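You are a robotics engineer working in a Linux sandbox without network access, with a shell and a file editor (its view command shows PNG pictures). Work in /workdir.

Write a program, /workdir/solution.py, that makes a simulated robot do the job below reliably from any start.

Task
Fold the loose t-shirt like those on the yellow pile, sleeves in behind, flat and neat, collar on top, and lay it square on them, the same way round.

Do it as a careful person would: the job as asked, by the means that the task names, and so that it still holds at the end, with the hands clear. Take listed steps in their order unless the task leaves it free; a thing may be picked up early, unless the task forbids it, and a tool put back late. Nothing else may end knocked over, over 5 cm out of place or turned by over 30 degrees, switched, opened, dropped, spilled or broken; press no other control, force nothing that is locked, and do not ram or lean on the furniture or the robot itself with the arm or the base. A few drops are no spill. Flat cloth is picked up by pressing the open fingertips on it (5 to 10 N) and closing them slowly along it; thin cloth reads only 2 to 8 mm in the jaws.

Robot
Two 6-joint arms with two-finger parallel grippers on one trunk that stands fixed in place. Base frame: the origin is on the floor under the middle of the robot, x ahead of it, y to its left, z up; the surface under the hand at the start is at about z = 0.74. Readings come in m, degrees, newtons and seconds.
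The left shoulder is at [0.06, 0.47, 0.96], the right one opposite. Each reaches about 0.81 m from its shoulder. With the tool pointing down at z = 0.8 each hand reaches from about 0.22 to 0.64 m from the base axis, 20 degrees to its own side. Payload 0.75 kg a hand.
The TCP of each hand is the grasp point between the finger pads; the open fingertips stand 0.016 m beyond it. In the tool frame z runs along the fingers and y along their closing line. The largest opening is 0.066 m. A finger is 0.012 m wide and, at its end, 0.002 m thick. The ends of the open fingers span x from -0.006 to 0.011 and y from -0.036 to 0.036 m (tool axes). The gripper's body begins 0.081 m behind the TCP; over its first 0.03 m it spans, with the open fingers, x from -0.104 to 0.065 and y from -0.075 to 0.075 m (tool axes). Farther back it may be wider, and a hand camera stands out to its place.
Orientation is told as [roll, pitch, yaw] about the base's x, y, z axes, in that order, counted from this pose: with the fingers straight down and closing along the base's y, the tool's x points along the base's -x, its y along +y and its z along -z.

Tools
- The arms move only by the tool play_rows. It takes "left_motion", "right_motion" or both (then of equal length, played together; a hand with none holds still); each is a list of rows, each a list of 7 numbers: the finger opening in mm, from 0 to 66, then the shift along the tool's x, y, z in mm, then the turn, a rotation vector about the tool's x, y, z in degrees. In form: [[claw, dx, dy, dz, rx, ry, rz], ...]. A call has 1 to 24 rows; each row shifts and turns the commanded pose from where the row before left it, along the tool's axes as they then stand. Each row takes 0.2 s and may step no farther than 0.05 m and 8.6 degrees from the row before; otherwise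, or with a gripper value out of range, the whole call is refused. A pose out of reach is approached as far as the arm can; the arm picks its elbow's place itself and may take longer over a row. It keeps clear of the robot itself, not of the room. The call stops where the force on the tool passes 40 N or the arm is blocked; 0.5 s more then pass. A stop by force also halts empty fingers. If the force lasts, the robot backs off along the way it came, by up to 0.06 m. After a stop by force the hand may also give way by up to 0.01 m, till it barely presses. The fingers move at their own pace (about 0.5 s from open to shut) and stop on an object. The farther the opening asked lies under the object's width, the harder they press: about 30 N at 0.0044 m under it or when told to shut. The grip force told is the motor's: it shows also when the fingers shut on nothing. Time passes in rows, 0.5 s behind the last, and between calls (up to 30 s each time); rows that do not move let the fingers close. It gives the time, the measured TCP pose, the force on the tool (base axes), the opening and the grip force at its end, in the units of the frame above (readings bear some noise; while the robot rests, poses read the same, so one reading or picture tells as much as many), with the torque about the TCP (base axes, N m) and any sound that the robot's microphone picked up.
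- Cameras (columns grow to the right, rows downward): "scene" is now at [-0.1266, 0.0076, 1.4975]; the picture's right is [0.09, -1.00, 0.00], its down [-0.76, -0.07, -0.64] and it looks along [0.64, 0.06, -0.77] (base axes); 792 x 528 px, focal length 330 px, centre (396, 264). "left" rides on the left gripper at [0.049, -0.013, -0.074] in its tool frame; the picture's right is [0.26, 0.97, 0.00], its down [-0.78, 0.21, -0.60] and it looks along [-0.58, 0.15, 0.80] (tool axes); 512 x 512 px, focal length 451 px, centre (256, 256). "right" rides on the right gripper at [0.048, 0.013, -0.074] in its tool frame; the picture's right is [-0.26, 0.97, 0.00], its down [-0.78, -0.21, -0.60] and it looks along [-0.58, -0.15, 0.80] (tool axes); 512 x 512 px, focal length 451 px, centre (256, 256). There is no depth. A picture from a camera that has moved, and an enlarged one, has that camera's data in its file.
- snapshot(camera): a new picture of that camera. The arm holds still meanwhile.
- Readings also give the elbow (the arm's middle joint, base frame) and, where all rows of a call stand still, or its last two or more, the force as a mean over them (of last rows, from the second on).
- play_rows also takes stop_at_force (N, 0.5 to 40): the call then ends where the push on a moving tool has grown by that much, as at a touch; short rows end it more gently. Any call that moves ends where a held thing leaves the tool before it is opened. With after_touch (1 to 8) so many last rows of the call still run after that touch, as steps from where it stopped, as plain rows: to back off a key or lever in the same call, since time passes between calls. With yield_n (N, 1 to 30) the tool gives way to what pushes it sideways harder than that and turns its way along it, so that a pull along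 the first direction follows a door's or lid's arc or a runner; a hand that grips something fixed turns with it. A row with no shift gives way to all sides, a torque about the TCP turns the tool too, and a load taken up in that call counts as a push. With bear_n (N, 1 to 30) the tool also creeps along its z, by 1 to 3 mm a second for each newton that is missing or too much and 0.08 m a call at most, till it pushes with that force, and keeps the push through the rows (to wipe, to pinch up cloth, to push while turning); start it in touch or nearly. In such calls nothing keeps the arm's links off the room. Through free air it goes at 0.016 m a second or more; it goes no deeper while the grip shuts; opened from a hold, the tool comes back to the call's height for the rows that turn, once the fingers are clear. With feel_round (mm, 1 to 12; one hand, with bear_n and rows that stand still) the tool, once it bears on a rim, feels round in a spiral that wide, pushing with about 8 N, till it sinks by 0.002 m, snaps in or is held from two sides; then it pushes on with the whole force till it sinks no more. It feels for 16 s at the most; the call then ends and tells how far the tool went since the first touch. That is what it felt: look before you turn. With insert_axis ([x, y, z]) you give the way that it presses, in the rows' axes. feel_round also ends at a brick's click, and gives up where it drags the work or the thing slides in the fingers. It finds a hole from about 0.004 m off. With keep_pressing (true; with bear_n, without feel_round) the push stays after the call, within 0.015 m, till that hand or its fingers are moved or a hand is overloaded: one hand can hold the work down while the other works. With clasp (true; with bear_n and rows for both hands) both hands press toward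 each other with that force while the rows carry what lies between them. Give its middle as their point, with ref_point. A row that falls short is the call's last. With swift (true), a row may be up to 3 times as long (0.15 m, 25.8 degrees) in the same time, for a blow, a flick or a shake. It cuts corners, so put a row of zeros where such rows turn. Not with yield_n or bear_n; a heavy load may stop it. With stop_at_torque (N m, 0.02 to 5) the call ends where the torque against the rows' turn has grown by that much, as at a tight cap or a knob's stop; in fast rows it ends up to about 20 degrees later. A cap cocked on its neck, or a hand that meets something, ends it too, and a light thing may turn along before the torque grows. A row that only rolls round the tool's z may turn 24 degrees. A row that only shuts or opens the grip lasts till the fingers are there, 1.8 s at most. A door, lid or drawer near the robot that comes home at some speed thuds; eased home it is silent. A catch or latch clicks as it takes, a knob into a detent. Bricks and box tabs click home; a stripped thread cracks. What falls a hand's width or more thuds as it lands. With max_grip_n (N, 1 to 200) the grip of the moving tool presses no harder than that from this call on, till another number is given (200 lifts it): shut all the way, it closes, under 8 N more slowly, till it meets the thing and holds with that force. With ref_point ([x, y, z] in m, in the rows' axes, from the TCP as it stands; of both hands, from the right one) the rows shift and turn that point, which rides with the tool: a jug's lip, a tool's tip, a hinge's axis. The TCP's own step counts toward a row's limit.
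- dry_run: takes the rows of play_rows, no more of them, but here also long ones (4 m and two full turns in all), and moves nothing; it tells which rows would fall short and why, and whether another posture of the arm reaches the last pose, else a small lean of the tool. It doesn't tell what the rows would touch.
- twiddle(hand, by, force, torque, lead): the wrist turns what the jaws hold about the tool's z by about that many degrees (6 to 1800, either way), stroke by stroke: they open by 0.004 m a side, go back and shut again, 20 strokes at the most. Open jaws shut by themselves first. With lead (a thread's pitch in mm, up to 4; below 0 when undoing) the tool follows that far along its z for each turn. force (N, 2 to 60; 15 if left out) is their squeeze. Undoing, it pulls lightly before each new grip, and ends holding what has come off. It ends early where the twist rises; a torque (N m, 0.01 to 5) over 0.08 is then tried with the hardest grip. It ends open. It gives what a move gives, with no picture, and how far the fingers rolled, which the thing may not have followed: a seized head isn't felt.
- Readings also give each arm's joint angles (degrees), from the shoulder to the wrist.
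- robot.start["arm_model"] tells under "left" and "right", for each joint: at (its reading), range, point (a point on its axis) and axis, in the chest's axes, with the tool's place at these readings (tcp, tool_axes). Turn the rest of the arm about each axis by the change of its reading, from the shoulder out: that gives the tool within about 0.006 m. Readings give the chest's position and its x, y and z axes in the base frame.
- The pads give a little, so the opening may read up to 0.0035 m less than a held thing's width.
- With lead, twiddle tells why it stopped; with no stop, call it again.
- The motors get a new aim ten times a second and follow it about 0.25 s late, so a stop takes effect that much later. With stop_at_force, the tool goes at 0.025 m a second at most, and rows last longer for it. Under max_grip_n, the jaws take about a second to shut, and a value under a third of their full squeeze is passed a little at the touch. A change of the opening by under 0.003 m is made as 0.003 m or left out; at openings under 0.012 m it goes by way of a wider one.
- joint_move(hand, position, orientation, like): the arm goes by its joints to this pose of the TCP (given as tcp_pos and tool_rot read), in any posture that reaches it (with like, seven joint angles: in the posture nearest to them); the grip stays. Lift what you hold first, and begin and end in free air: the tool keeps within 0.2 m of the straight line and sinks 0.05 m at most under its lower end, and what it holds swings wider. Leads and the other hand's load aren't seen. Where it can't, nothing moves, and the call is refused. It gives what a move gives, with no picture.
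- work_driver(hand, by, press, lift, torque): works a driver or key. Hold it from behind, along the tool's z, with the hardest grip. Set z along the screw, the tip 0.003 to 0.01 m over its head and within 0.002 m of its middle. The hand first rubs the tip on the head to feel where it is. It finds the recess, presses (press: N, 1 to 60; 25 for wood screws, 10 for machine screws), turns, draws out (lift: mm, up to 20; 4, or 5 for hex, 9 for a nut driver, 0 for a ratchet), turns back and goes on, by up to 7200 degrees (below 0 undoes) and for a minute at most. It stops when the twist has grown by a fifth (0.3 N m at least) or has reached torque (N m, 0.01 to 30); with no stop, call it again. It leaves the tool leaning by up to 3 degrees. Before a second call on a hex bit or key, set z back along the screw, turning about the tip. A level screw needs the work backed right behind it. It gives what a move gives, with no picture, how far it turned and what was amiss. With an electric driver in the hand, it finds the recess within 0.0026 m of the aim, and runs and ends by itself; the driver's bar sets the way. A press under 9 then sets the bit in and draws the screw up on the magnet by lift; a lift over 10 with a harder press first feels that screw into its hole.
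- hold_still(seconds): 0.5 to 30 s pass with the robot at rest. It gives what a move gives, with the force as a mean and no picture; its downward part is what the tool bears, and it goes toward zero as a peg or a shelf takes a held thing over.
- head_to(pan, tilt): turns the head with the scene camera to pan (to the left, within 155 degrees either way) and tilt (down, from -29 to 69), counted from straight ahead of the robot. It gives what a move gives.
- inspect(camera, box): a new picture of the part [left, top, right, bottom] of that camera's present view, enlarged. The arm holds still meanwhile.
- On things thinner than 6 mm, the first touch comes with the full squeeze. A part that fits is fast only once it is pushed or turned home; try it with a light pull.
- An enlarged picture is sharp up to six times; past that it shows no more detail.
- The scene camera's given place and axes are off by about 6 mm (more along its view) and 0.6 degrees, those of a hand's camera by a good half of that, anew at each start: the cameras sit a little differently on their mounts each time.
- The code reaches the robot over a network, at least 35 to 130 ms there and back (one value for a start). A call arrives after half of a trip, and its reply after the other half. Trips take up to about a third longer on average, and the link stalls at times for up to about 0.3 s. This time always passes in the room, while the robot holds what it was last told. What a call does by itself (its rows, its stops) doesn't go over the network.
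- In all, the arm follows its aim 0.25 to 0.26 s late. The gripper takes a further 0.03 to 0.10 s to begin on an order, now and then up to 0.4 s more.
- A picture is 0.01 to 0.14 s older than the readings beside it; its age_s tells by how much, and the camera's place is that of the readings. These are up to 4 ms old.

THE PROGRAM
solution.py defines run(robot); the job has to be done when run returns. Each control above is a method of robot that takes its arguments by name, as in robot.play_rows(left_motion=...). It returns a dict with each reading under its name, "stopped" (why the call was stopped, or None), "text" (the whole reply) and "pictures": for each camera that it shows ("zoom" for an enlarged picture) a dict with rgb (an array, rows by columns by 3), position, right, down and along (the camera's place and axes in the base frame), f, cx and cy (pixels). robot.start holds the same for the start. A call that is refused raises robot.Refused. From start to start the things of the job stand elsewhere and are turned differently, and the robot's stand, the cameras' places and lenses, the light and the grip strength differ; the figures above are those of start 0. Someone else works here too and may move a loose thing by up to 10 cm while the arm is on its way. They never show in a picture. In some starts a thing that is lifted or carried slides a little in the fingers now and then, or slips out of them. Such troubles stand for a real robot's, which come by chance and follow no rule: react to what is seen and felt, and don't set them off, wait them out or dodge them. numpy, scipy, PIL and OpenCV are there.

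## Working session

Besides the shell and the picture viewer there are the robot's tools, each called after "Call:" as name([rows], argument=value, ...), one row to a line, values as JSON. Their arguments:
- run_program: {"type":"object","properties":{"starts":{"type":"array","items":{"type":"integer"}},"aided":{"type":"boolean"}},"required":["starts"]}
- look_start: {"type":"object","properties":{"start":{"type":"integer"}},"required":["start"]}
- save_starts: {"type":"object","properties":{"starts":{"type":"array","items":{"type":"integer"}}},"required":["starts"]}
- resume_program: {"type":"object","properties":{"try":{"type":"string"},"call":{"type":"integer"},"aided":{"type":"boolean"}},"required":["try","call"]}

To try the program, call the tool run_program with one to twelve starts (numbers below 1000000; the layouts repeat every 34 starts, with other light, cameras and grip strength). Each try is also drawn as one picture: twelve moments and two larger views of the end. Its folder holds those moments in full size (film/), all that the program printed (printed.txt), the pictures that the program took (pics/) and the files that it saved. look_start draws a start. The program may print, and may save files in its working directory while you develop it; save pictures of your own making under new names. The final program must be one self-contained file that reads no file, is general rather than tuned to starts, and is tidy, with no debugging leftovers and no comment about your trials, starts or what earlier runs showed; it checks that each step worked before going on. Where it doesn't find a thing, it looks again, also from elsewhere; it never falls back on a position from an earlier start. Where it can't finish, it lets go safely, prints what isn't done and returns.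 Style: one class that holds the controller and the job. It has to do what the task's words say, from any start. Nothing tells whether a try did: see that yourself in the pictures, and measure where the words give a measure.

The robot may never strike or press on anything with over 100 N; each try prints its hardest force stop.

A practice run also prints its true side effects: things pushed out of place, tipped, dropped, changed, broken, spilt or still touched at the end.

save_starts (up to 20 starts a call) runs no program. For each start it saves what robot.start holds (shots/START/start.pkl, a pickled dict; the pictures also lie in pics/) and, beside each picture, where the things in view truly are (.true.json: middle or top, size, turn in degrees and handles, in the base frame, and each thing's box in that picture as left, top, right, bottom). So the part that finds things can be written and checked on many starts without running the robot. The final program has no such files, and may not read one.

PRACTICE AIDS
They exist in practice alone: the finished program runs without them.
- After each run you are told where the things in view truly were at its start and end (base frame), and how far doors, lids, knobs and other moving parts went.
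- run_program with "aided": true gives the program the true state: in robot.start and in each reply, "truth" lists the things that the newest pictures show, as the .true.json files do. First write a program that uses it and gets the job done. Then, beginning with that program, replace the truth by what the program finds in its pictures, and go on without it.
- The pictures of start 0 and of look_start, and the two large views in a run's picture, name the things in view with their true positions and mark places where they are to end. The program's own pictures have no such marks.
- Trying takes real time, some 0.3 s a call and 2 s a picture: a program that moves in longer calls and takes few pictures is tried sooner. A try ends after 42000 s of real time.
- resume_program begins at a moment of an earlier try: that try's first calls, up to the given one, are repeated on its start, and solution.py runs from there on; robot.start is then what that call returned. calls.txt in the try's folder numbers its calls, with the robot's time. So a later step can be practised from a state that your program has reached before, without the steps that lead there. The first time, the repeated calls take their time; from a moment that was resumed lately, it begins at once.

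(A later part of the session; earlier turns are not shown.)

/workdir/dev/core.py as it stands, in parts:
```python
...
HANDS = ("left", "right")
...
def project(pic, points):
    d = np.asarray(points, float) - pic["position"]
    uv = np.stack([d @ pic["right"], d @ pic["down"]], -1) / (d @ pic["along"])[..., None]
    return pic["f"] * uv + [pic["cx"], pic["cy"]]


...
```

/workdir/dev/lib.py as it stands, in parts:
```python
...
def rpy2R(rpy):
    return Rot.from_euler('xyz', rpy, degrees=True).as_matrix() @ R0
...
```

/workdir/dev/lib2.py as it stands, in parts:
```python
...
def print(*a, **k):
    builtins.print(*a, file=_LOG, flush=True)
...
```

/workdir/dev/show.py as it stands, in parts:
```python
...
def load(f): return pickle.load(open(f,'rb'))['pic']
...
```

```bash
cd /workdir/dev; cat e4.py fake.py show.py geo.py ids.py t3.py; nproc; free -g
```

```text
VAR = {  # turned, hem(mode,a,w), sleeve(a,w), hk, half(a,w), carry
 0: (1, ('v', 14, 20), (20, 26), 0.8, (22, 20), 'collar'),
 1: (1, ('v', 22, 20), (28, 24), 0.8, (16, 22), 'fold'),
 2: (1, ('d', 20, 26), (20, 26), 0.9, (28, 24), 'side'),
 3: (1, ('d', 28, 24), (28, 24), 0.9, (22, 20), 'collar'),
 4: (1, ('v', 10, 16), (14, 20), 0.8, (12, 18), 'side'),
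 5: (1, ('v', 18, 24), (24, 30), 0.95, (22, 26), 'fold'),
 6: (1, ('d', 14, 20), (14, 20), 0.7, (22, 20), 'collar_v'),
 7: (1, ('v', 16, 14), (20, 16), 0.9, (18, 16), 'side'),
 8: (0, ('d', 20, 26), (20, 26), 0.8, (22, 20), 'collar'),
 9: (0, ('d', 28, 24), (28, 24), 0.9, (22, 20), 'side'),
}
def run(robot):
    sid = start_id(robot); turned, hem, slv, hk, half, carry = VAR[sid]; print('start', sid, VAR[sid])
    b = Job(robot)
    b.look('start')
    pile = {'centre': [0.45, 0.45, 0.792], 'yaw': -90}
    for t in b.last.get('truth', []):
        if t['name'] == 'folded t-shirt' and t['centre'][2] > 0.785: pile = t
    sh = shirt_shape(b.outline); S = Frame(sh['o'], sh['yaw']); L = sh['length']; print({k: v for k, v in sh.items() if k != 'outline'})
    FW = 0.094
    def side(S, sd, hs, hh, ys, yh):
        out = sd * S.V; G = {}
        a, w = slv[0] / 1000, slv[1] / 1000
        o2 = dirv(S.yaw + sd * 76); pt = S(sh['tip'][0], sd * sh['tip'][1]) - o2 * a; v = abs(S.local(pt)[1])
        G[hs] = dict(pt=pt, out=o2, w=w, R=level(hs, pt + o2 * w / 2, ys - sd * 14), Rend=tool(ys + sd * 14), travel=-out * (2 * (v - FW) - 0.004), zend=0.018 if turned else 0.03)
        if not turned: G[hs]['travel'] += out * 0.015
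        mode, a, w = hem[0], hem[1] / 1000, hem[2] / 1000
        if mode == 'v':
            pt = S(0.011, sd * (sh['half'] - a)); o2 = out; R = level(hh, pt, yh); Rend = tool(yh)
        else:
            o2 = dirv(S.yaw + sd * 135); pt = S(0, sd * sh['half']) - o2 * a; R = level(hh, pt + o2 * w / 2, yh + sd * 45); Rend = tool(yh - sd * 20 * turned)
        v = abs(S.local(pt)[1])
        G[hh] = dict(pt=pt, out=o2, w=w, R=R, Rend=Rend, travel=-out * (2 * (v - FW) - 0.004), hk=hk + 0.1)
        b.pinch(G); b.arc(G, hk=hk); b.look('held', park=False); b.release(G); b.look('side')
    if turned:
        T = Frame((0.513, -0.19), 90)
        b.slide(S, T, {'left': (0.33, 0.09), 'right': (0.11, -0.09)}); b.look('turned')
        S = b.track(sh, T, lambda M: M[:, 0] > -1)
        side(S, 1, 'left', 'right', S.yaw - 180, S.yaw)
        S = b.track(sh, S, lambda M: M[:, 1] < -0.02)
        T = Frame((0.335, -0.18), 90)
        b.slide(S, T, {'left': (0.395, 0.01), 'right': (0.07, 0.0)}, top=0.008, yaws={'left': -60, 'right': 60}); b.look('nearer')
        S = b.track(sh, T, lambda M: M[:, 1] < -0.02)
        side(S, -1, 'left', 'right', S.yaw - 180, S.yaw)
        K, yaw = rect(b.outline, S.yaw); S = Frame((K[0] + K[1]) / 2, yaw); print('strip', S.local(K))
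        T = Frame((0.258, 0.0), 0)
        b.slide(S, T, {'left': (0.30, 0.0), 'right': (0.08, -0.0)} if 0 else {'left': (0.27, 0.06), 'right': (0.10, -0.06)}, top=0.015, yaws={'left': 0, 'right': 0}); b.look('back', z=0.748)
    else:
        T = Frame((0.283, 0.0), 0)
        b.slide(S, T, {'left': (0.25, 0.12), 'right': (0.15, -0.12)}); b.look('turned')
        S = b.track(sh, T, lambda M: M[:, 0] > -1)
        side(S, 1, 'left', 'right', S.yaw, S.yaw)
        S = b.track(sh, S, lambda M: M[:, 1] < -0.02)
        side(S, -1, 'right', 'left', S.yaw, S.yaw)
    K, yaw = rect(b.outline, 0); S = Frame((K[0] + K[1]) / 2, yaw); KL = S.local(K); print('strip', KL)
    a, w = half[0] / 1000, half[1] / 1000
    G = {}
    for h, sd, k in (('left', 1, KL[0]), ('right', -1, KL[1])):
        pt = S(k[0] + a, k[1] - sd * 0.024); R = tool(S.yaw - sd * 90, 30)
        G[h] = dict(pt=pt, out=-S.U, w=w, R=R, Rend=R, travel=S(L - 0.03 - a, sd * 0.068) - pt - S.U * w / 2 * 0, zend=0.03, zedge=0.004)
    b.pinch(G, top=0.008)
    for g in G.values(): g['travel'] -= S.U * 0.0
    b.arc(G, n=20, hk=0.85); b.look('held', park=False); b.release(G); b.look('half', z=0.753)
    K, yaw = rect(b.outline, S.yaw); S = Frame(K.mean(0), yaw); print('packet', S.local(K))
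    T = Frame((0.42, 0.06), 0)
    b.slide(S, T, {'left': (-0.055, 0.065), 'right': (-0.055, -0.065)}, top=0.03, press=0.004, yaws={'left': 90, 'right': -90} if 0 else {'left': -45, 'right': 45}) if 0 else None
    pts = {'left': (-0.06, 0.0)}
    b.slide(S, T, pts, top=0.03, press=0.003, yaws={'left': -35}); b.look('packet', z=0.753)
    K, yaw = rect(b.outline, 0); S = Frame(K.mean(0), yaw); KL = S.local(K); print('packet', KL)
    hl, hw = (KL[2, 0] + KL[3, 0]) / 2, (KL[0, 1] + KL[3, 1]) / 2
    Pf = Frame(pile['centre'], pile['yaw'] + 90); zp = 0.803 - ZT
    a, w = 0.045, 0.036
    if carry == 'collar': pt, out, y0, y1, fwd, ln, hp = S(hl - a - 0.008, 0), S.U, S.yaw + 90, Pf.yaw - 90, Pf.U, 2 * hl - a - 0.008, 0.1145
    if carry == 'collar_v': pt, out, y0, y1, fwd, ln, hp, w = S(hl - 0.03, -0.025), S.V, S.yaw + 0, Pf.yaw - 180, Pf.U, 2 * hl - 0.03, 0.1145, 0.05
    if carry == 'fold': a = 0.036; pt, out, y0, y1, fwd, ln, hp = S(-hl + a, 0), -S.U, S.yaw + 90, Pf.yaw - 90, -Pf.U, 2 * hl - a, 0.1145
    if carry == 'side': a = 0.036; pt, out, y0, y1, fwd, ln, hp = S(0.01, hw - a), S.V, S.yaw, Pf.yaw, -Pf.V, 2 * hw - a, 0.0945
    g = dict(pt=pt, out=out, w=w, R=level('left', pt + out * w / 2, y0), zedge=0.008, tol=0.007, radius=0.13)
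    b.pinch({'left': g}, top=0.025, press=0.006)
    back = -S.U if carry == 'collar_v' else -out
    seq = []
    for f in np.linspace(0.1, 1, 10):
        seq.append({'left': PL('left', g['at'] + back * ln * (1 - (1 - f ** 1.25) ** 0.8) * 0.9 * (0.2 if carry == 'fold' and 0 else 1) + UP * ln * f, g['R'], 0)})
    top = seq[-1]['left'][0] + seq[-1]['left'][1] @ TIP
    top[2] = ZT + ln + zp + 0.04
    seq.append({'left': PL('left', top, g['R'], 0)})
    b.via(seq, step=0.03); b.log('hang', ['left'])
    b.move(right=([0.34, -0.22, 0.95], tool(80, 50), 66), step=0.047)
    b.hand('right', 'hang'); b.k += 1; b.snap('scene', f'v{b.k:02d}_hang'); b.truth()
    touch = Pf(0, 0, zp) - fwd * hp
    over = touch + UP * (ln + 0.035) + fwd * (0.03 if carry == 'side' else 0.0)
    lean = 22 if carry == 'side' else 0
    seq = [{'left': PL('left', top + (over - top) * f, tool(y0 + (y1 - y0) * f, 0, lean * f), 0)} for f in np.linspace(0, 1, 9)[1:]]
    b.via(seq, step=0.025, turn=8); b.log('over', ['left']); b.k += 1; b.snap('scene', f'v{b.k:02d}_over')
    seq = []
    for f in np.linspace(0, 1, 14)[1:]:
        q = touch + fwd * (ln * f * 0.97 + (0.03 if carry == 'side' else 0.0) * (1 - f)) + UP * (ln * (1 - f ** 1.15) ** (1 / 1.15) + 0.022 * f)
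        seq.append({'left': PL('left', q, tool(y1, 0, lean * (1 - f)), 0)})
    b.via(seq, step=0.03); b.log('laid', ['left']); b.look('laid', park=False)
    b.release({'left': dict(travel=fwd)}, w=45, ahead=0.015)
    b.look('end'); b.snap('scene', 'v99_end', box=[int(x) for x in np.r_[proj(b.snap('scene'), Pf(0, 0, zp)) - [90, 60], proj(b.snap('scene'), Pf(0, 0, zp)) + [90, 60]]])
"""A kinematic stand-in that checks row limits and catches crashes before a real run."""
import pickle, sys, os, numpy as np
from scipy.spatial.transform import Rotation as Rot
R0=np.diag([-1.,1,-1])
class Fake:
    class Refused(Exception): pass
    def __init__(s,sid):
        s.start=pickle.load(open(f'/workdir/shots/{sid}/start.pkl','rb')); s.st=dict(s.start); s.t=0; s.n=0
        s.p={h:np.array(s.start[h+'_tcp_pos']) for h in('left','right')}
        s.R={h:Rot.from_euler('xyz',s.start[h+'_tool_rot'],degrees=True).as_matrix()@R0 for h in s.p}
    def rep(s,pics={}):
        d=dict(s.st); d['truth']=[{'name':'folded t-shirt','centre':[0.48,0.45,0.792],'yaw':-90}]; d['time']=s.t; d['pictures']=pics; s.n+=1
        for h in s.p:
            d[h+'_tcp_pos']=list(s.p[h]); d[h+'_tool_rot']=list(Rot.from_matrix(s.R[h]@R0).as_euler('xyz',degrees=True))
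        return d
    def play_rows(s,left_motion=None,right_motion=None,**k):
        if left_motion and right_motion: assert len(left_motion)==len(right_motion)
        for h,m in(('left',left_motion),('right',right_motion)):
            if not m: continue
            assert 1<=len(m)<=24; n=len(m)
            for r in m:
                lim=3 if k.get('swift') else 1
                assert 0<=r[0]<=66,r
                assert np.linalg.norm(r[1:4])<=50*lim,(h,r)
                assert np.linalg.norm(r[4:])<=8.6*lim or (np.abs(r[1:6]).max()<1e-6 and abs(r[6])<=24),(h,r)
                s.p[h]=s.p[h]+s.R[h]@np.array(r[1:4])/1000; s.R[h]=s.R[h]@Rot.from_rotvec(np.radians(r[4:])).as_matrix()
                w=s.p[h]-0.2*s.R[h][:,2]-[0.06,0.47 if h=='left' else -0.47,0.96]
                if np.linalg.norm(w)>0.606: sys.stderr.write(f'  reach {h} {s.p[h].round(3)} {np.linalg.norm(w):.3f}\n')
                B=np.array([[x,y,z] for x in(-.104,.065) for y in(-.075,.075) for z in(-.081,-.111)])@s.R[h].T+s.p[h]
                if B[:,1].max()>0.615: sys.stderr.write(f'  wall {h} {s.p[h].round(3)}\n')
                if B[:,2].min()<0.745: sys.stderr.write(f'  table {h} {s.p[h].round(3)} {B[:,2].min():.3f}\n')
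            s.st[h+'_finger_gap']=max(m[-1][0],3.5)/1000
        s.t+=0.2*n+0.7
        return s.rep()
    def head_to(s,**k): return s.rep()
    def hold_still(s,seconds): s.t+=seconds; return s.rep()
    def snapshot(s,camera): return s.rep({camera:s.start['pictures'][camera]})
    def inspect(s,camera,box): return s.rep({'zoom':s.start['pictures'][camera]})
if __name__=='__main__':
    os.makedirs('/tmp/fk',exist_ok=True); os.chdir('/tmp/fk')
    for sid in sys.argv[1:]:
        g={}; exec(compile(open('/workdir/solution.py').read(),'solution','exec'),g)
        f=Fake(int(sid)); g['run'](f); print(sid,'time',round(f.t,1),'calls',f.n)
"""show.py out cols height mode patterns... ; mode raw|ortho; patterns are globs of pkl files under runs/"""
import sys, glob, pickle, numpy as np, cv2
from geo import ortho
def load(f): return pickle.load(open(f,'rb'))['pic']
def sheet(ims, names, cols, h, out):
    ims=[cv2.resize(i,(int(i.shape[1]*h/i.shape[0]),h),interpolation=cv2.INTER_AREA if i.shape[0]>h else cv2.INTER_CUBIC) for i in ims]
    for i,n in zip(ims,names): cv2.putText(i,n,(4,h-6),0,0.45,(255,255,255),1,cv2.LINE_AA)
    rows=[np.hstack(ims[i:i+cols]) for i in range(0,len(ims),cols)]
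    W=max(r.shape[1] for r in rows)
    cv2.imwrite('/workdir/view/'+out,np.vstack([np.pad(r,((0,0),(0,W-r.shape[1]),(0,0))) for r in rows])[...,::-1])
def bright(im):
    g=np.clip(190/max(np.percentile(im[...,0],97),1),0.8,2.0)
    return np.clip(im*g,0,255).astype(np.uint8)
if __name__=='__main__':
    out,cols,h,mode=sys.argv[1],int(sys.argv[2]),int(sys.argv[3]),sys.argv[4]
    files=[f for p in sys.argv[5:] for f in sorted(glob.glob('/workdir/runs/'+p+'.pkl'),key=lambda f:(int(f.split('/')[-2].split('start')[1].split('_')[0]) if 'start' in f.split('/')[-2] else 0,f))]
    ims=[]
    for f in files:
        p=load(f)
        if mode=='raw': im=p['rgb']
        elif mode=='ortho': im=ortho(p,z=0.748,x=(0.2,0.75),y=(-0.24,0.32))
        elif mode=='strip': im=ortho(p,z=0.75,x=(0.2,0.75),y=(-0.16,0.22))
        elif mode=='pile': im=ortho(p,z=0.81,x=(0.22,0.68),y=(0.24,0.66))
        elif mode=='packet': im=ortho(p,z=0.755,x=(0.2,0.75),y=(-0.15,0.35))
        ims.append(bright(im))
    sheet(ims,[f.split('/')[-2].split('start')[-1]+':'+f.split('/')[-1][:-4] for f in files],cols,h,out)
def tool_of(p,h):
    from lib import rpy2R
    st=pickle.load(open('/workdir/shots/0/start.pkl','rb')); q=st['pictures'][h]
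    R=rpy2R(st[h+'_tool_rot']); M=R.T@np.stack([q['right'],q['down'],q['along']],1); o=R.T@(q['position']-st[h+'_tcp_pos'])
    R=np.stack([p['right'],p['down'],p['along']],1)@M.T
    return p['position']-R@o,R
import pickle, numpy as np, cv2
from lib import *
def ground(pic, uv, z):
    uv=np.asarray(uv,float)
    d = pic['along'] + ((uv[...,0:1]-pic['cx'])*pic['right'] + (uv[...,1:2]-pic['cy'])*pic['down'])/pic['f']
    return pic['position'] + d*((z-pic['position'][2])/d[...,2:3])
def ortho(pic, z=0.742, x=(0.15,0.85), y=(-0.35,0.70), res=0.001, grid=True):
    xs=np.arange(x[1],x[0],-res); ys=np.arange(y[1],y[0],-res)
    X,Y=np.meshgrid(xs,ys,indexing='ij')
    uv=proj(pic,np.stack([X,Y,np.full_like(X,z)],-1)).astype(np.float32)
    im=cv2.remap(pic['rgb'],uv[...,0],uv[...,1],cv2.INTER_CUBIC)
    if grid:
        for gx in np.arange(np.ceil(x[0]*10)/10,x[1],0.1):
            for gy in np.arange(np.ceil(y[0]*10)/10,y[1],0.1):
                c=(int(round((y[1]-gy)/res)),int(round((x[1]-gx)/res)))
                cv2.drawMarker(im,c,(255,255,255),cv2.MARKER_CROSS,7,1)
        for gx in np.arange(np.ceil(x[0]*10)/10,x[1],0.1): cv2.putText(im,f'{gx:.1f}',(2,int((x[1]-gx)/res)),0,0.4,(0,255,255))
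        for gy in np.arange(np.ceil(y[0]*10)/10,y[1],0.1): cv2.putText(im,f'{gy:.1f}',(int((y[1]-gy)/res),12),0,0.4,(0,255,255))
    return im
if __name__=='__main__':
    pic=pickle.load(open('../runs/002_start0/z0.pkl','rb'))['pic']
    im=ortho(pic,x=(0.1,0.95),y=(-0.4,0.8))
    for p in [[0.234, 0.194], [0.263, -0.138], [0.616, -0.193], [0.572, 0.31],[0.681,0.066]]:
        cv2.circle(im,(int((0.8-p[1])*1000),int((0.95-p[0])*1000)),3,(255,0,255),-1)
    cv2.imwrite('../view/a.png',im[...,::-1])
    im=ortho(pic,x=(0.1,0.95),y=(-0.4,0.8),grid=False)
    hsv=cv2.cvtColor(im,cv2.COLOR_RGB2HSV)
    m=((hsv[...,0]>10)&(hsv[...,0]<32)&(hsv[...,1]>130)).astype(np.uint8)
    c=max(cv2.findContours(m,cv2.RETR_EXTERNAL,cv2.CHAIN_APPROX_NONE)[0],key=cv2.contourArea)
    a=cv2.approxPolyDP(c,2.5,True)[:,0]
    P=np.stack([0.95-a[:,1]/1000,0.8-a[:,0]/1000],-1)
    th=np.radians(5); U=np.array([np.cos(th),np.sin(th)]); V=np.array([-U[1],U[0]])
    for p in P: print(p, ((p-[0.2485,0.028])@U).round(3), ((p-[0.2485,0.028])@V).round(3))
IDS={0: [0.304, 0.182, 1.07, 0.277, -0.087, 1.05], 1: [0.323, 0.146, 1.042, 0.33, -0.13, 1.038], 2: [0.321, 0.151, 1.048, 0.33, -0.129, 1.038], 3: [0.324, 0.144, 1.016, 0.282, -0.064, 1.032], 4: [0.359, 0.214, 0.993, 0.281, -0.072, 1.066], 5: [0.325, 0.142, 1.059, 0.337, -0.109, 0.993], 6: [0.374, 0.188, 1.009, 0.335, -0.114, 0.99], 7: [0.352, 0.225, 0.981, 0.398, -0.127, 0.968], 8: [0.345, 0.237, 1.027, 0.399, -0.125, 0.968], 9: [0.322, 0.148, 1.044, 0.273, -0.098, 1.063], 10: [0.361, 0.211, 1.028, 0.335, -0.116, 1.044], 11: [0.32, 0.152, 1.046, 0.338, -0.108, 1.026], 12: [0.322, 0.146, 1.027, 0.343, -0.087, 0.995], 13: [0.366, 0.202, 0.98, 0.343, -0.086, 0.996], 14: [0.368, 0.199, 0.977, 0.283, -0.06, 1.032], 15: [0.425, 0.259, 1.013, 0.281, -0.068,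 1.045], 16: [0.371, 0.194, 1.028, 0.34, -0.102, 1.031], 17: [0.321, 0.15, 1.015, 0.27, -0.105, 1.061], 18: [0.395, 0.255, 0.988, 0.338, -0.105, 0.997], 19: [0.388, 0.215, 0.999, 0.338, -0.103, 0.979]}
def start_id(robot):
    v=np.array(robot.start['left_tcp_pos']+robot.start['right_tcp_pos'])
    return min(IDS,key=lambda s:np.abs(np.array(IDS[s])-v).sum())
import glob,pickle,json,time,sys
from core import *
np.set_printoptions(precision=3,suppress=True)
for s in range(12):
    d=pickle.load(open(f'/workdir/runs/006_start{s}/v01_start.pkl','rb')); p=d['pic']
    T=sorted([t for t in d['read'].get('truth',[]) if t['name']=='folded t-shirt'],key=lambda t:-t['centre'][2])
    O=outlines(p,TABLE); t=time.time(); F,size,e=fit_box(p['position'],O[1]); S,sh=measure_shirt(outlines(p,0.744)[0])
    print(s,F,size,round(e,4),'err',(F-np.r_[T[0]['centre'][:2],T[0]['yaw']+90])*[1000,1000,1] if T else None,'shirt',(S[:2]-[0.2485,0.028])*1000,round(sh['length'],3),round(time.time()-t,2))
2
               total        used        free      shared  buff/cache   available
Mem:               3           0           3           0           0           3
Swap:              0           0           0
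```

View /workdir/start0/pics/000_scene.png

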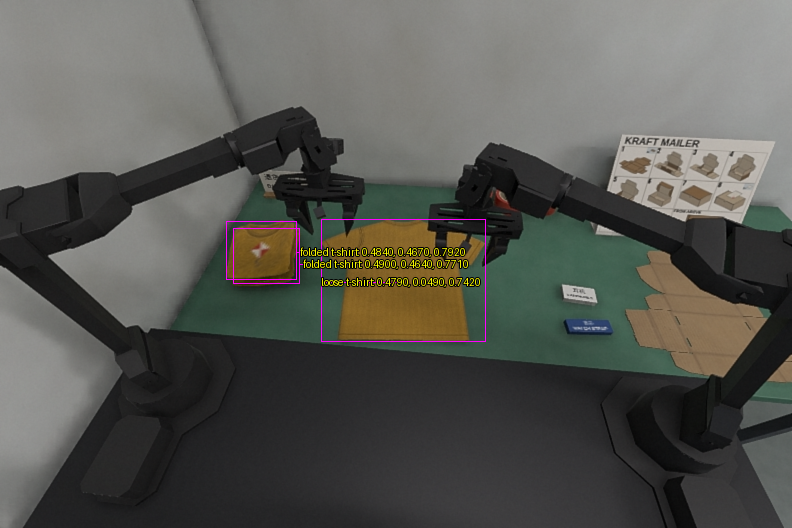

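```bash
cd /workdir/dev; cat > t4.py <<'E'
import glob,pickle,json
from core import *
from lib import rpy2R
np.set_printoptions(precision=1,suppress=True,linewidth=200)
def mount_error(pic, tcp, axes, gap):
    r, g, b = cv2.split(cv2.GaussianBlur(pic["rgb"].astype(np.float32), (0, 0), 1.2))
    tint = np.maximum(r, g) - np.minimum(r, b)
    tips = np.array([tcp + axes @ [0.011, s * gap / 2, 0.016] for s in (-1, 1)])
    offsets = []
    for uv, way in zip(project(pic, tips), ([0.6, -0.8], [-0.6, -0.8])):
        corner = np.maximum(uv.astype(int) - 45, 0)
        patch = tint[corner[1]:corner[1] + 90, corner[0]:corner[0] + 90]
        low, mid, high = np.percentile(patch, [2, 45, 80])
        if mid < low + 0.7 * (high - low): return None
        finger = (patch < low + 0.4 * (high - low)).astype(np.uint8)
        finger = np.argwhere(cv2.morphologyEx(finger, cv2.MORPH_OPEN, np.ones((3, 3), np.uint8)))[:, ::-1]
        if len(finger) < 50: return None
        offsets.append(corner + finger[np.argmax(finger @ way)] - uv)
    if np.linalg.norm(offsets[0] - offsets[1]) > 20: return None
    return -np.mean(offsets, 0) * ((tips.mean(0) - pic["position"]) @ pic["along"]) / pic["f"]
for s in range(6,12):
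  for h in HANDS:
    out=[]
    for f in sorted(glob.glob(f'/workdir/runs/006_start{s}/v*_{h}.pkl')):
        d=pickle.load(open(f,'rb')); r=d['read']
        if r[h+'_finger_gap']<0.012: continue
        e=mount_error(d['pic'],np.array(r[h+'_tcp_pos']),rpy2R(r[h+'_tool_rot']),r[h+'_finger_gap'])
        out.append(None if e is None else tuple((e*1000).round(1).tolist()))
    print(s,h,out)
for s in range(20):
    T=json.load(open(glob.glob(f'/workdir/shots/{s}/pics/*scene.true.json')[0]))
    T=T if isinstance(T,list) else T.get('things',T)
    t=max((t for t in T if t['name']=='folded t-shirt'),key=lambda t:t['centre'][2],default=None)
    print(s,t and (t['centre'],round(t['yaw']+90)), end='; ')
print([t for t in T if 'loose' in t['name']])
E
python3 t4.py; grep -h truth ../runs/005_start3/log.txt | tail -4; python3 show.py a.png 4 300 raw '006_start9/v*above*' '006_start9/v*pressed_left*'
```

```text
   truth {'centre': [0.486, 0.015, 0.745], 'corners': [[0.255, 0.108, 0.753], [0.269, -0.114, 0.742], [0.619, -0.17, 0.741], [0.671, 0.147, 0.75]], 'top_z': 0.764, 'own_corners': [[0.269, -0.114, 0.742], [0.267, 0.054, 0.755], [0.594, 0.006, 0.754], [0.611, -0.178, 0.741]], 'lies_open': 0.72, 'neck': [0.681, 0.07, 0.742]}
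   truth {'centre': [0.487, 0.014, 0.747], 'corners': [[0.256, 0.103, 0.751], [0.324, -0.112, 0.813], [0.619, -0.17, 0.741], [0.671, 0.147, 0.75]], 'top_z': 0.82, 'own_corners': [[0.324, -0.112, 0.813], [0.264, 0.047, 0.753], [0.594, 0.006, 0.754], [0.611, -0.178, 0.741]], 'lies_open': 0.7, 'neck': [0.681, 0.07, 0.742]}
   truth {'centre': [0.486, 0.014, 0.745], 'corners': [[0.256, 0.103, 0.751], [0.274, -0.128, 0.742], [0.619, -0.17, 0.741], [0.671, 0.147, 0.75]], 'top_z': 0.764, 'own_corners': [[0.274, -0.128, 0.742], [0.264, 0.048, 0.753], [0.594, 0.006, 0.754], [0.611, -0.178, 0.741]], 'lies_open': 0.72, 'neck': [0.681, 0.07, 0.742]}
   truth {'centre': [0.447, 0.047, 0.745], 'corners': [[0.241, -0.081, 0.742], [0.541, -0.158, 0.741], [0.653, 0.144, 0.751], [0.231, 0.166, 0.751]], 'top_z': 0.764, 'own_corners': [[0.241, -0.081, 0.742], [0.235, 0.11, 0.753], [0.551, 0.02, 0.754], [0.532, -0.164, 0.741]], 'lies_open': 0.72, 'neck': [0.65, 0.066, 0.742]}Traceback (most recent call last):
  File "/workdir/dev/t4.py", line 26, in <module>
    if r[h+'_finger_gap']<0.012: continue
       ~^^^^^^^^^^^^^^^^^
KeyError: 'left_finger_gap'
```

View /workdir/view/a.png

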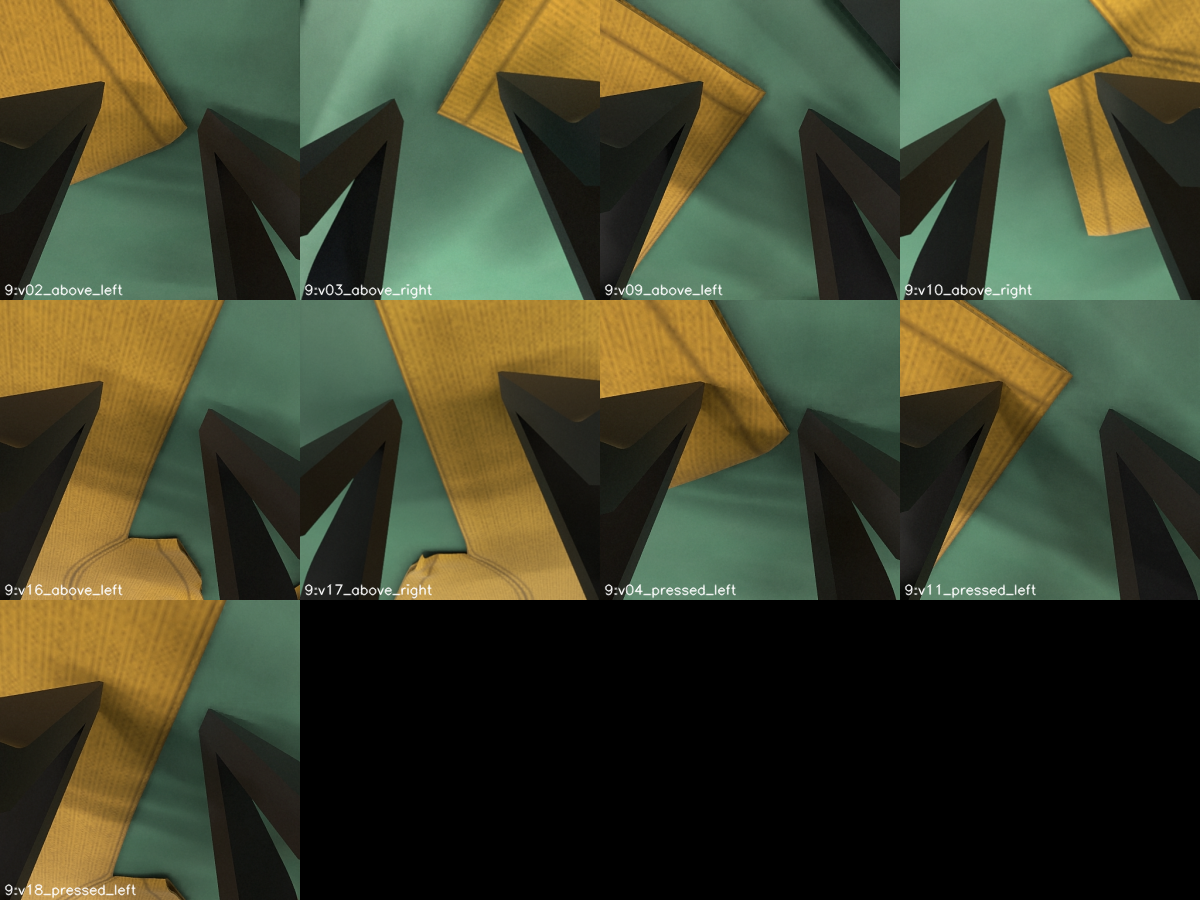

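```bash
cd /workdir/dev; sed -i "s/        if r\[h+'_finger_gap'\]<0.012: continue/        if 'lifted' in f: continue/; s/e=mount_error(d\['pic'\].*/e=mount_error(d['pic'],*tool_of(d['pic'],h),{6:30,7:30,8:38,9:38,10:36,11:38}[s]\/1000)/; s/^from lib import rpy2R/from show import tool_of/" t4.py; python3 t4.py; python3 -c "
import pickle; d=pickle.load(open('/workdir/runs/006_start9/v02_above_left.pkl','rb')); print(d['read'].keys(), d['read']['text'])"
```

```text
6 left [None, None, None, None, None, None]
6 right [None, None, None, None, None, None]
7 left [None, (1.0, -1.5), None, None, None, (0.9, -1.5)]
7 right [None, None, None, None, (0.6, -2.4), None]
8 left [(1.4, 0.3), (0.8, -0.0), None, (1.4, 0.2), (1.4, 0.3), (1.4, 0.2)]
8 right [None, None, None, None, None, (-1.8, -3.8)]
9 left [None, None, None, (-0.2, -1.3), (-0.2, -1.2), (-0.3, -1.3)]
9 right [None, None, None, None, (-1.4, 1.7), None]
10 left [(0.6, 0.6), None, None, None, None, None]
10 right [None, None, None, (1.9, -6.6), (2.0, -6.6), (2.1, -6.8)]
11 left [None, None, None, None, None, None]
11 right [None, None, None, None, (0.6, -1.8), (0.4, -1.8)]
0 ([0.484, 0.467, 0.792], 13); 1 ([0.481, 0.433, 0.792], 4); 2 ([0.478, 0.44, 0.792], 1); 3 ([0.472, 0.479, 0.792], -13); 4 ([0.431, 0.459, 0.792], -20); 5 ([0.441, 0.445, 0.792], 0); 6 ([0.506, 0.451, 0.792], 1); 7 ([0.507, 0.448, 0.792], 0); 8 ([0.478, 0.449, 0.792], 15); 9 ([0.433, 0.446, 0.792], 10); 10 ([0.405, 0.447, 0.792], 25); 11 None; 12 None; 13 ([0.435, 0.473, 0.792], 1); 14 ([0.424, 0.467, 0.792], 2); 15 ([0.396, 0.439, 0.792], 15); 16 ([0.48, 0.451, 0.792], 13); 17 ([0.386, 0.476, 0.792], 1); 18 ([0.41, 0.449, 0.792], -17); 19 ([0.501, 0.451, 0.792], 22); [{'name': 'loose t-shirt', 'centre': [0.479, 0.049, 0.742], 'corners': [[0.234, 0.194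, 0.742], [0.263, -0.138, 0.742], [0.616, -0.193, 0.743], [0.572, 0.31, 0.743]], 'top_z': 0.748, 'own_corners': [[0.263, -0.138, 0.742], [0.234, 0.194, 0.742], [0.572, 0.31, 0.743], [0.616, -0.193, 0.743]], 'lies_open': 1.0, 'neck': [0.681, 0.066, 0.742], 'box': [267, 109, 469, 263]}]
dict_keys(['stopped', 'text', 'taken', 'truth']) taken
```

```bash
cd /workdir/dev; grep -h RES ../runs/006_start{8,9,10,11}/log.txt; python3 show.py a.png 5 300 ortho '005_start[1235]/v*_back' '005_start[1235]/v*_half' '005_start[1235]/v*_packet' '005_start[235]/v*_nearer' ; python3 - <<'E'
import pickle
s=pickle.load(open('/workdir/shots/0/start.pkl','rb'))
for j in s['arm_model']['left']['joints'] if 'joints' in s['arm_model']['left'] else [s['arm_model']['left']]: print(j)
E
```

```text
RES l slv a=30 w=38 bias=4 press=10 shift=1 e=(-2,-4) Fz=2.0 gap=9.1/2.5
RES r hem a=30 w=38 bias=4 press=10 shift=1 e=(-1,-2) Fz=4.6 gap=7.2/0.0
RES l hem a=30 w=38 bias=4 press=10 shift=1 e=(-8,6) Fz=18.2 gap=2.1/2.1
RES r cuff a=30 w=38 bias=4 press=10 shift=1 e=(-5,4) Fz=9.7 gap=2.5/2.3
RES l edge a=30 w=38 bias=4 press=10 shift=1 e=(-8,7) Fz=10.6 gap=2.1/2.1
RES r edge a=30 w=38 bias=4 press=10 shift=1 e=(-5,-2) Fz=12.2 gap=4.0/1.3
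RES l slv a=30 w=38 bias=0 press=10 shift=0 e=(3,-7) Fz=9.1 gap=3.0/2.7
RES r hem a=30 w=38 bias=0 press=10 shift=0 e=(2,-2) Fz=11.2 gap=2.7/2.4
RES l hem a=30 w=38 bias=0 press=10 shift=0 e=(-2,-1) Fz=13.6 gap=1.9/1.9
RES r cuff a=30 w=38 bias=0 press=10 shift=0 e=(-5,4) Fz=8.5 gap=2.2/2.2
RES l edge a=30 w=38 bias=0 press=10 shift=0 e=(0,-11) Fz=9.4 gap=2.7/2.4
RES r edge a=30 w=38 bias=0 press=10 shift=0 e=(2,-10) Fz=8.5 gap=8.1/3.5
RES l slv a=26 w=36 bias=6 press=12 shift=1 e=(-0,-2) Fz=6.6 gap=21.1/2.8
RES r hem a=26 w=36 bias=6 press=12 shift=1 e=(1,-3) Fz=11.2 gap=24.5/0.0
RES l hem a=26 w=36 bias=6 press=12 shift=1 e=(4,2) Fz=20.9 gap=8.5/3.6
RES r cuff a=26 w=36 bias=6 press=12 shift=1 e=(1,7) Fz=13.8 gap=0.0/0.0
RES l edge a=26 w=36 bias=6 press=12 shift=1 e=(-6,-12) Fz=1.8 gap=17.4/2.7
RES r edge a=26 w=36 bias=6 press=12 shift=1 e=(-1,7) Fz=6.0 gap=17.9/0.0
RES l slv a=42 w=38 bias=0 press=10 shift=1 e=(2,-4) Fz=7.8 gap=0.0/0.0
RES r hem a=42 w=38 bias=0 press=10 shift=1 e=(2,-0) Fz=11.0 gap=2.1/2.1
RES l hem a=42 w=38 bias=0 press=10 shift=1 e=(-2,2) Fz=11.0 gap=2.7/2.7
RES r cuff a=42 w=38 bias=0 press=10 shift=1 e=(1,4) Fz=4.7 gap=3.9/3.9
RES l edge a=42 w=38 bias=0 press=10 shift=1 e=(-2,8) Fz=7.7 gap=2.7/2.7
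RES r edge a=42 w=38 bias=0 press=10 shift=1 e=(0,-3) Fz=9.6 gap=3.3/3.0
{'at': [49.7, 3.93, 0.0, 83.27, -0.03, 93.39, 49.6], 'range': [[-175.0, 175.0], [-104.0, 70.0], [0.0, 0.0], [2.0, 178.0], [-175.0, 175.0], [-105.0, 126.0], [-175.0, 175.0]], 'point': [[0.06, 0.47, -0.048], [0.06, 0.47, 0.0], [0.06, 0.47, 0.0], [0.1117, 0.409, 0.2952], [0.2409, 0.2567, 0.305], [0.3055, 0.1805, 0.3099], [0.3048, 0.1813, 0.2052]], 'axis': [[0.0, 0.0, -1.0], [0.7627, 0.6467, 0.0], [0.0, 0.0, 0.0], [0.7627, 0.6467, 0.0], [-0.646, 0.7618, -0.0489], [0.7627, 0.6468, 0.0005], [0.0062, -0.0081, 0.9999]], 'slides': [False, False, False, False, False, False, False], 'tcp': [0.3043, 0.1821, 0.1102], 'tool_axes': [[-1.0, 0.001, 0.0054], [0.001, 1.0, 0.0081], [-0.0054, 0.0081, -1.0]]}
```

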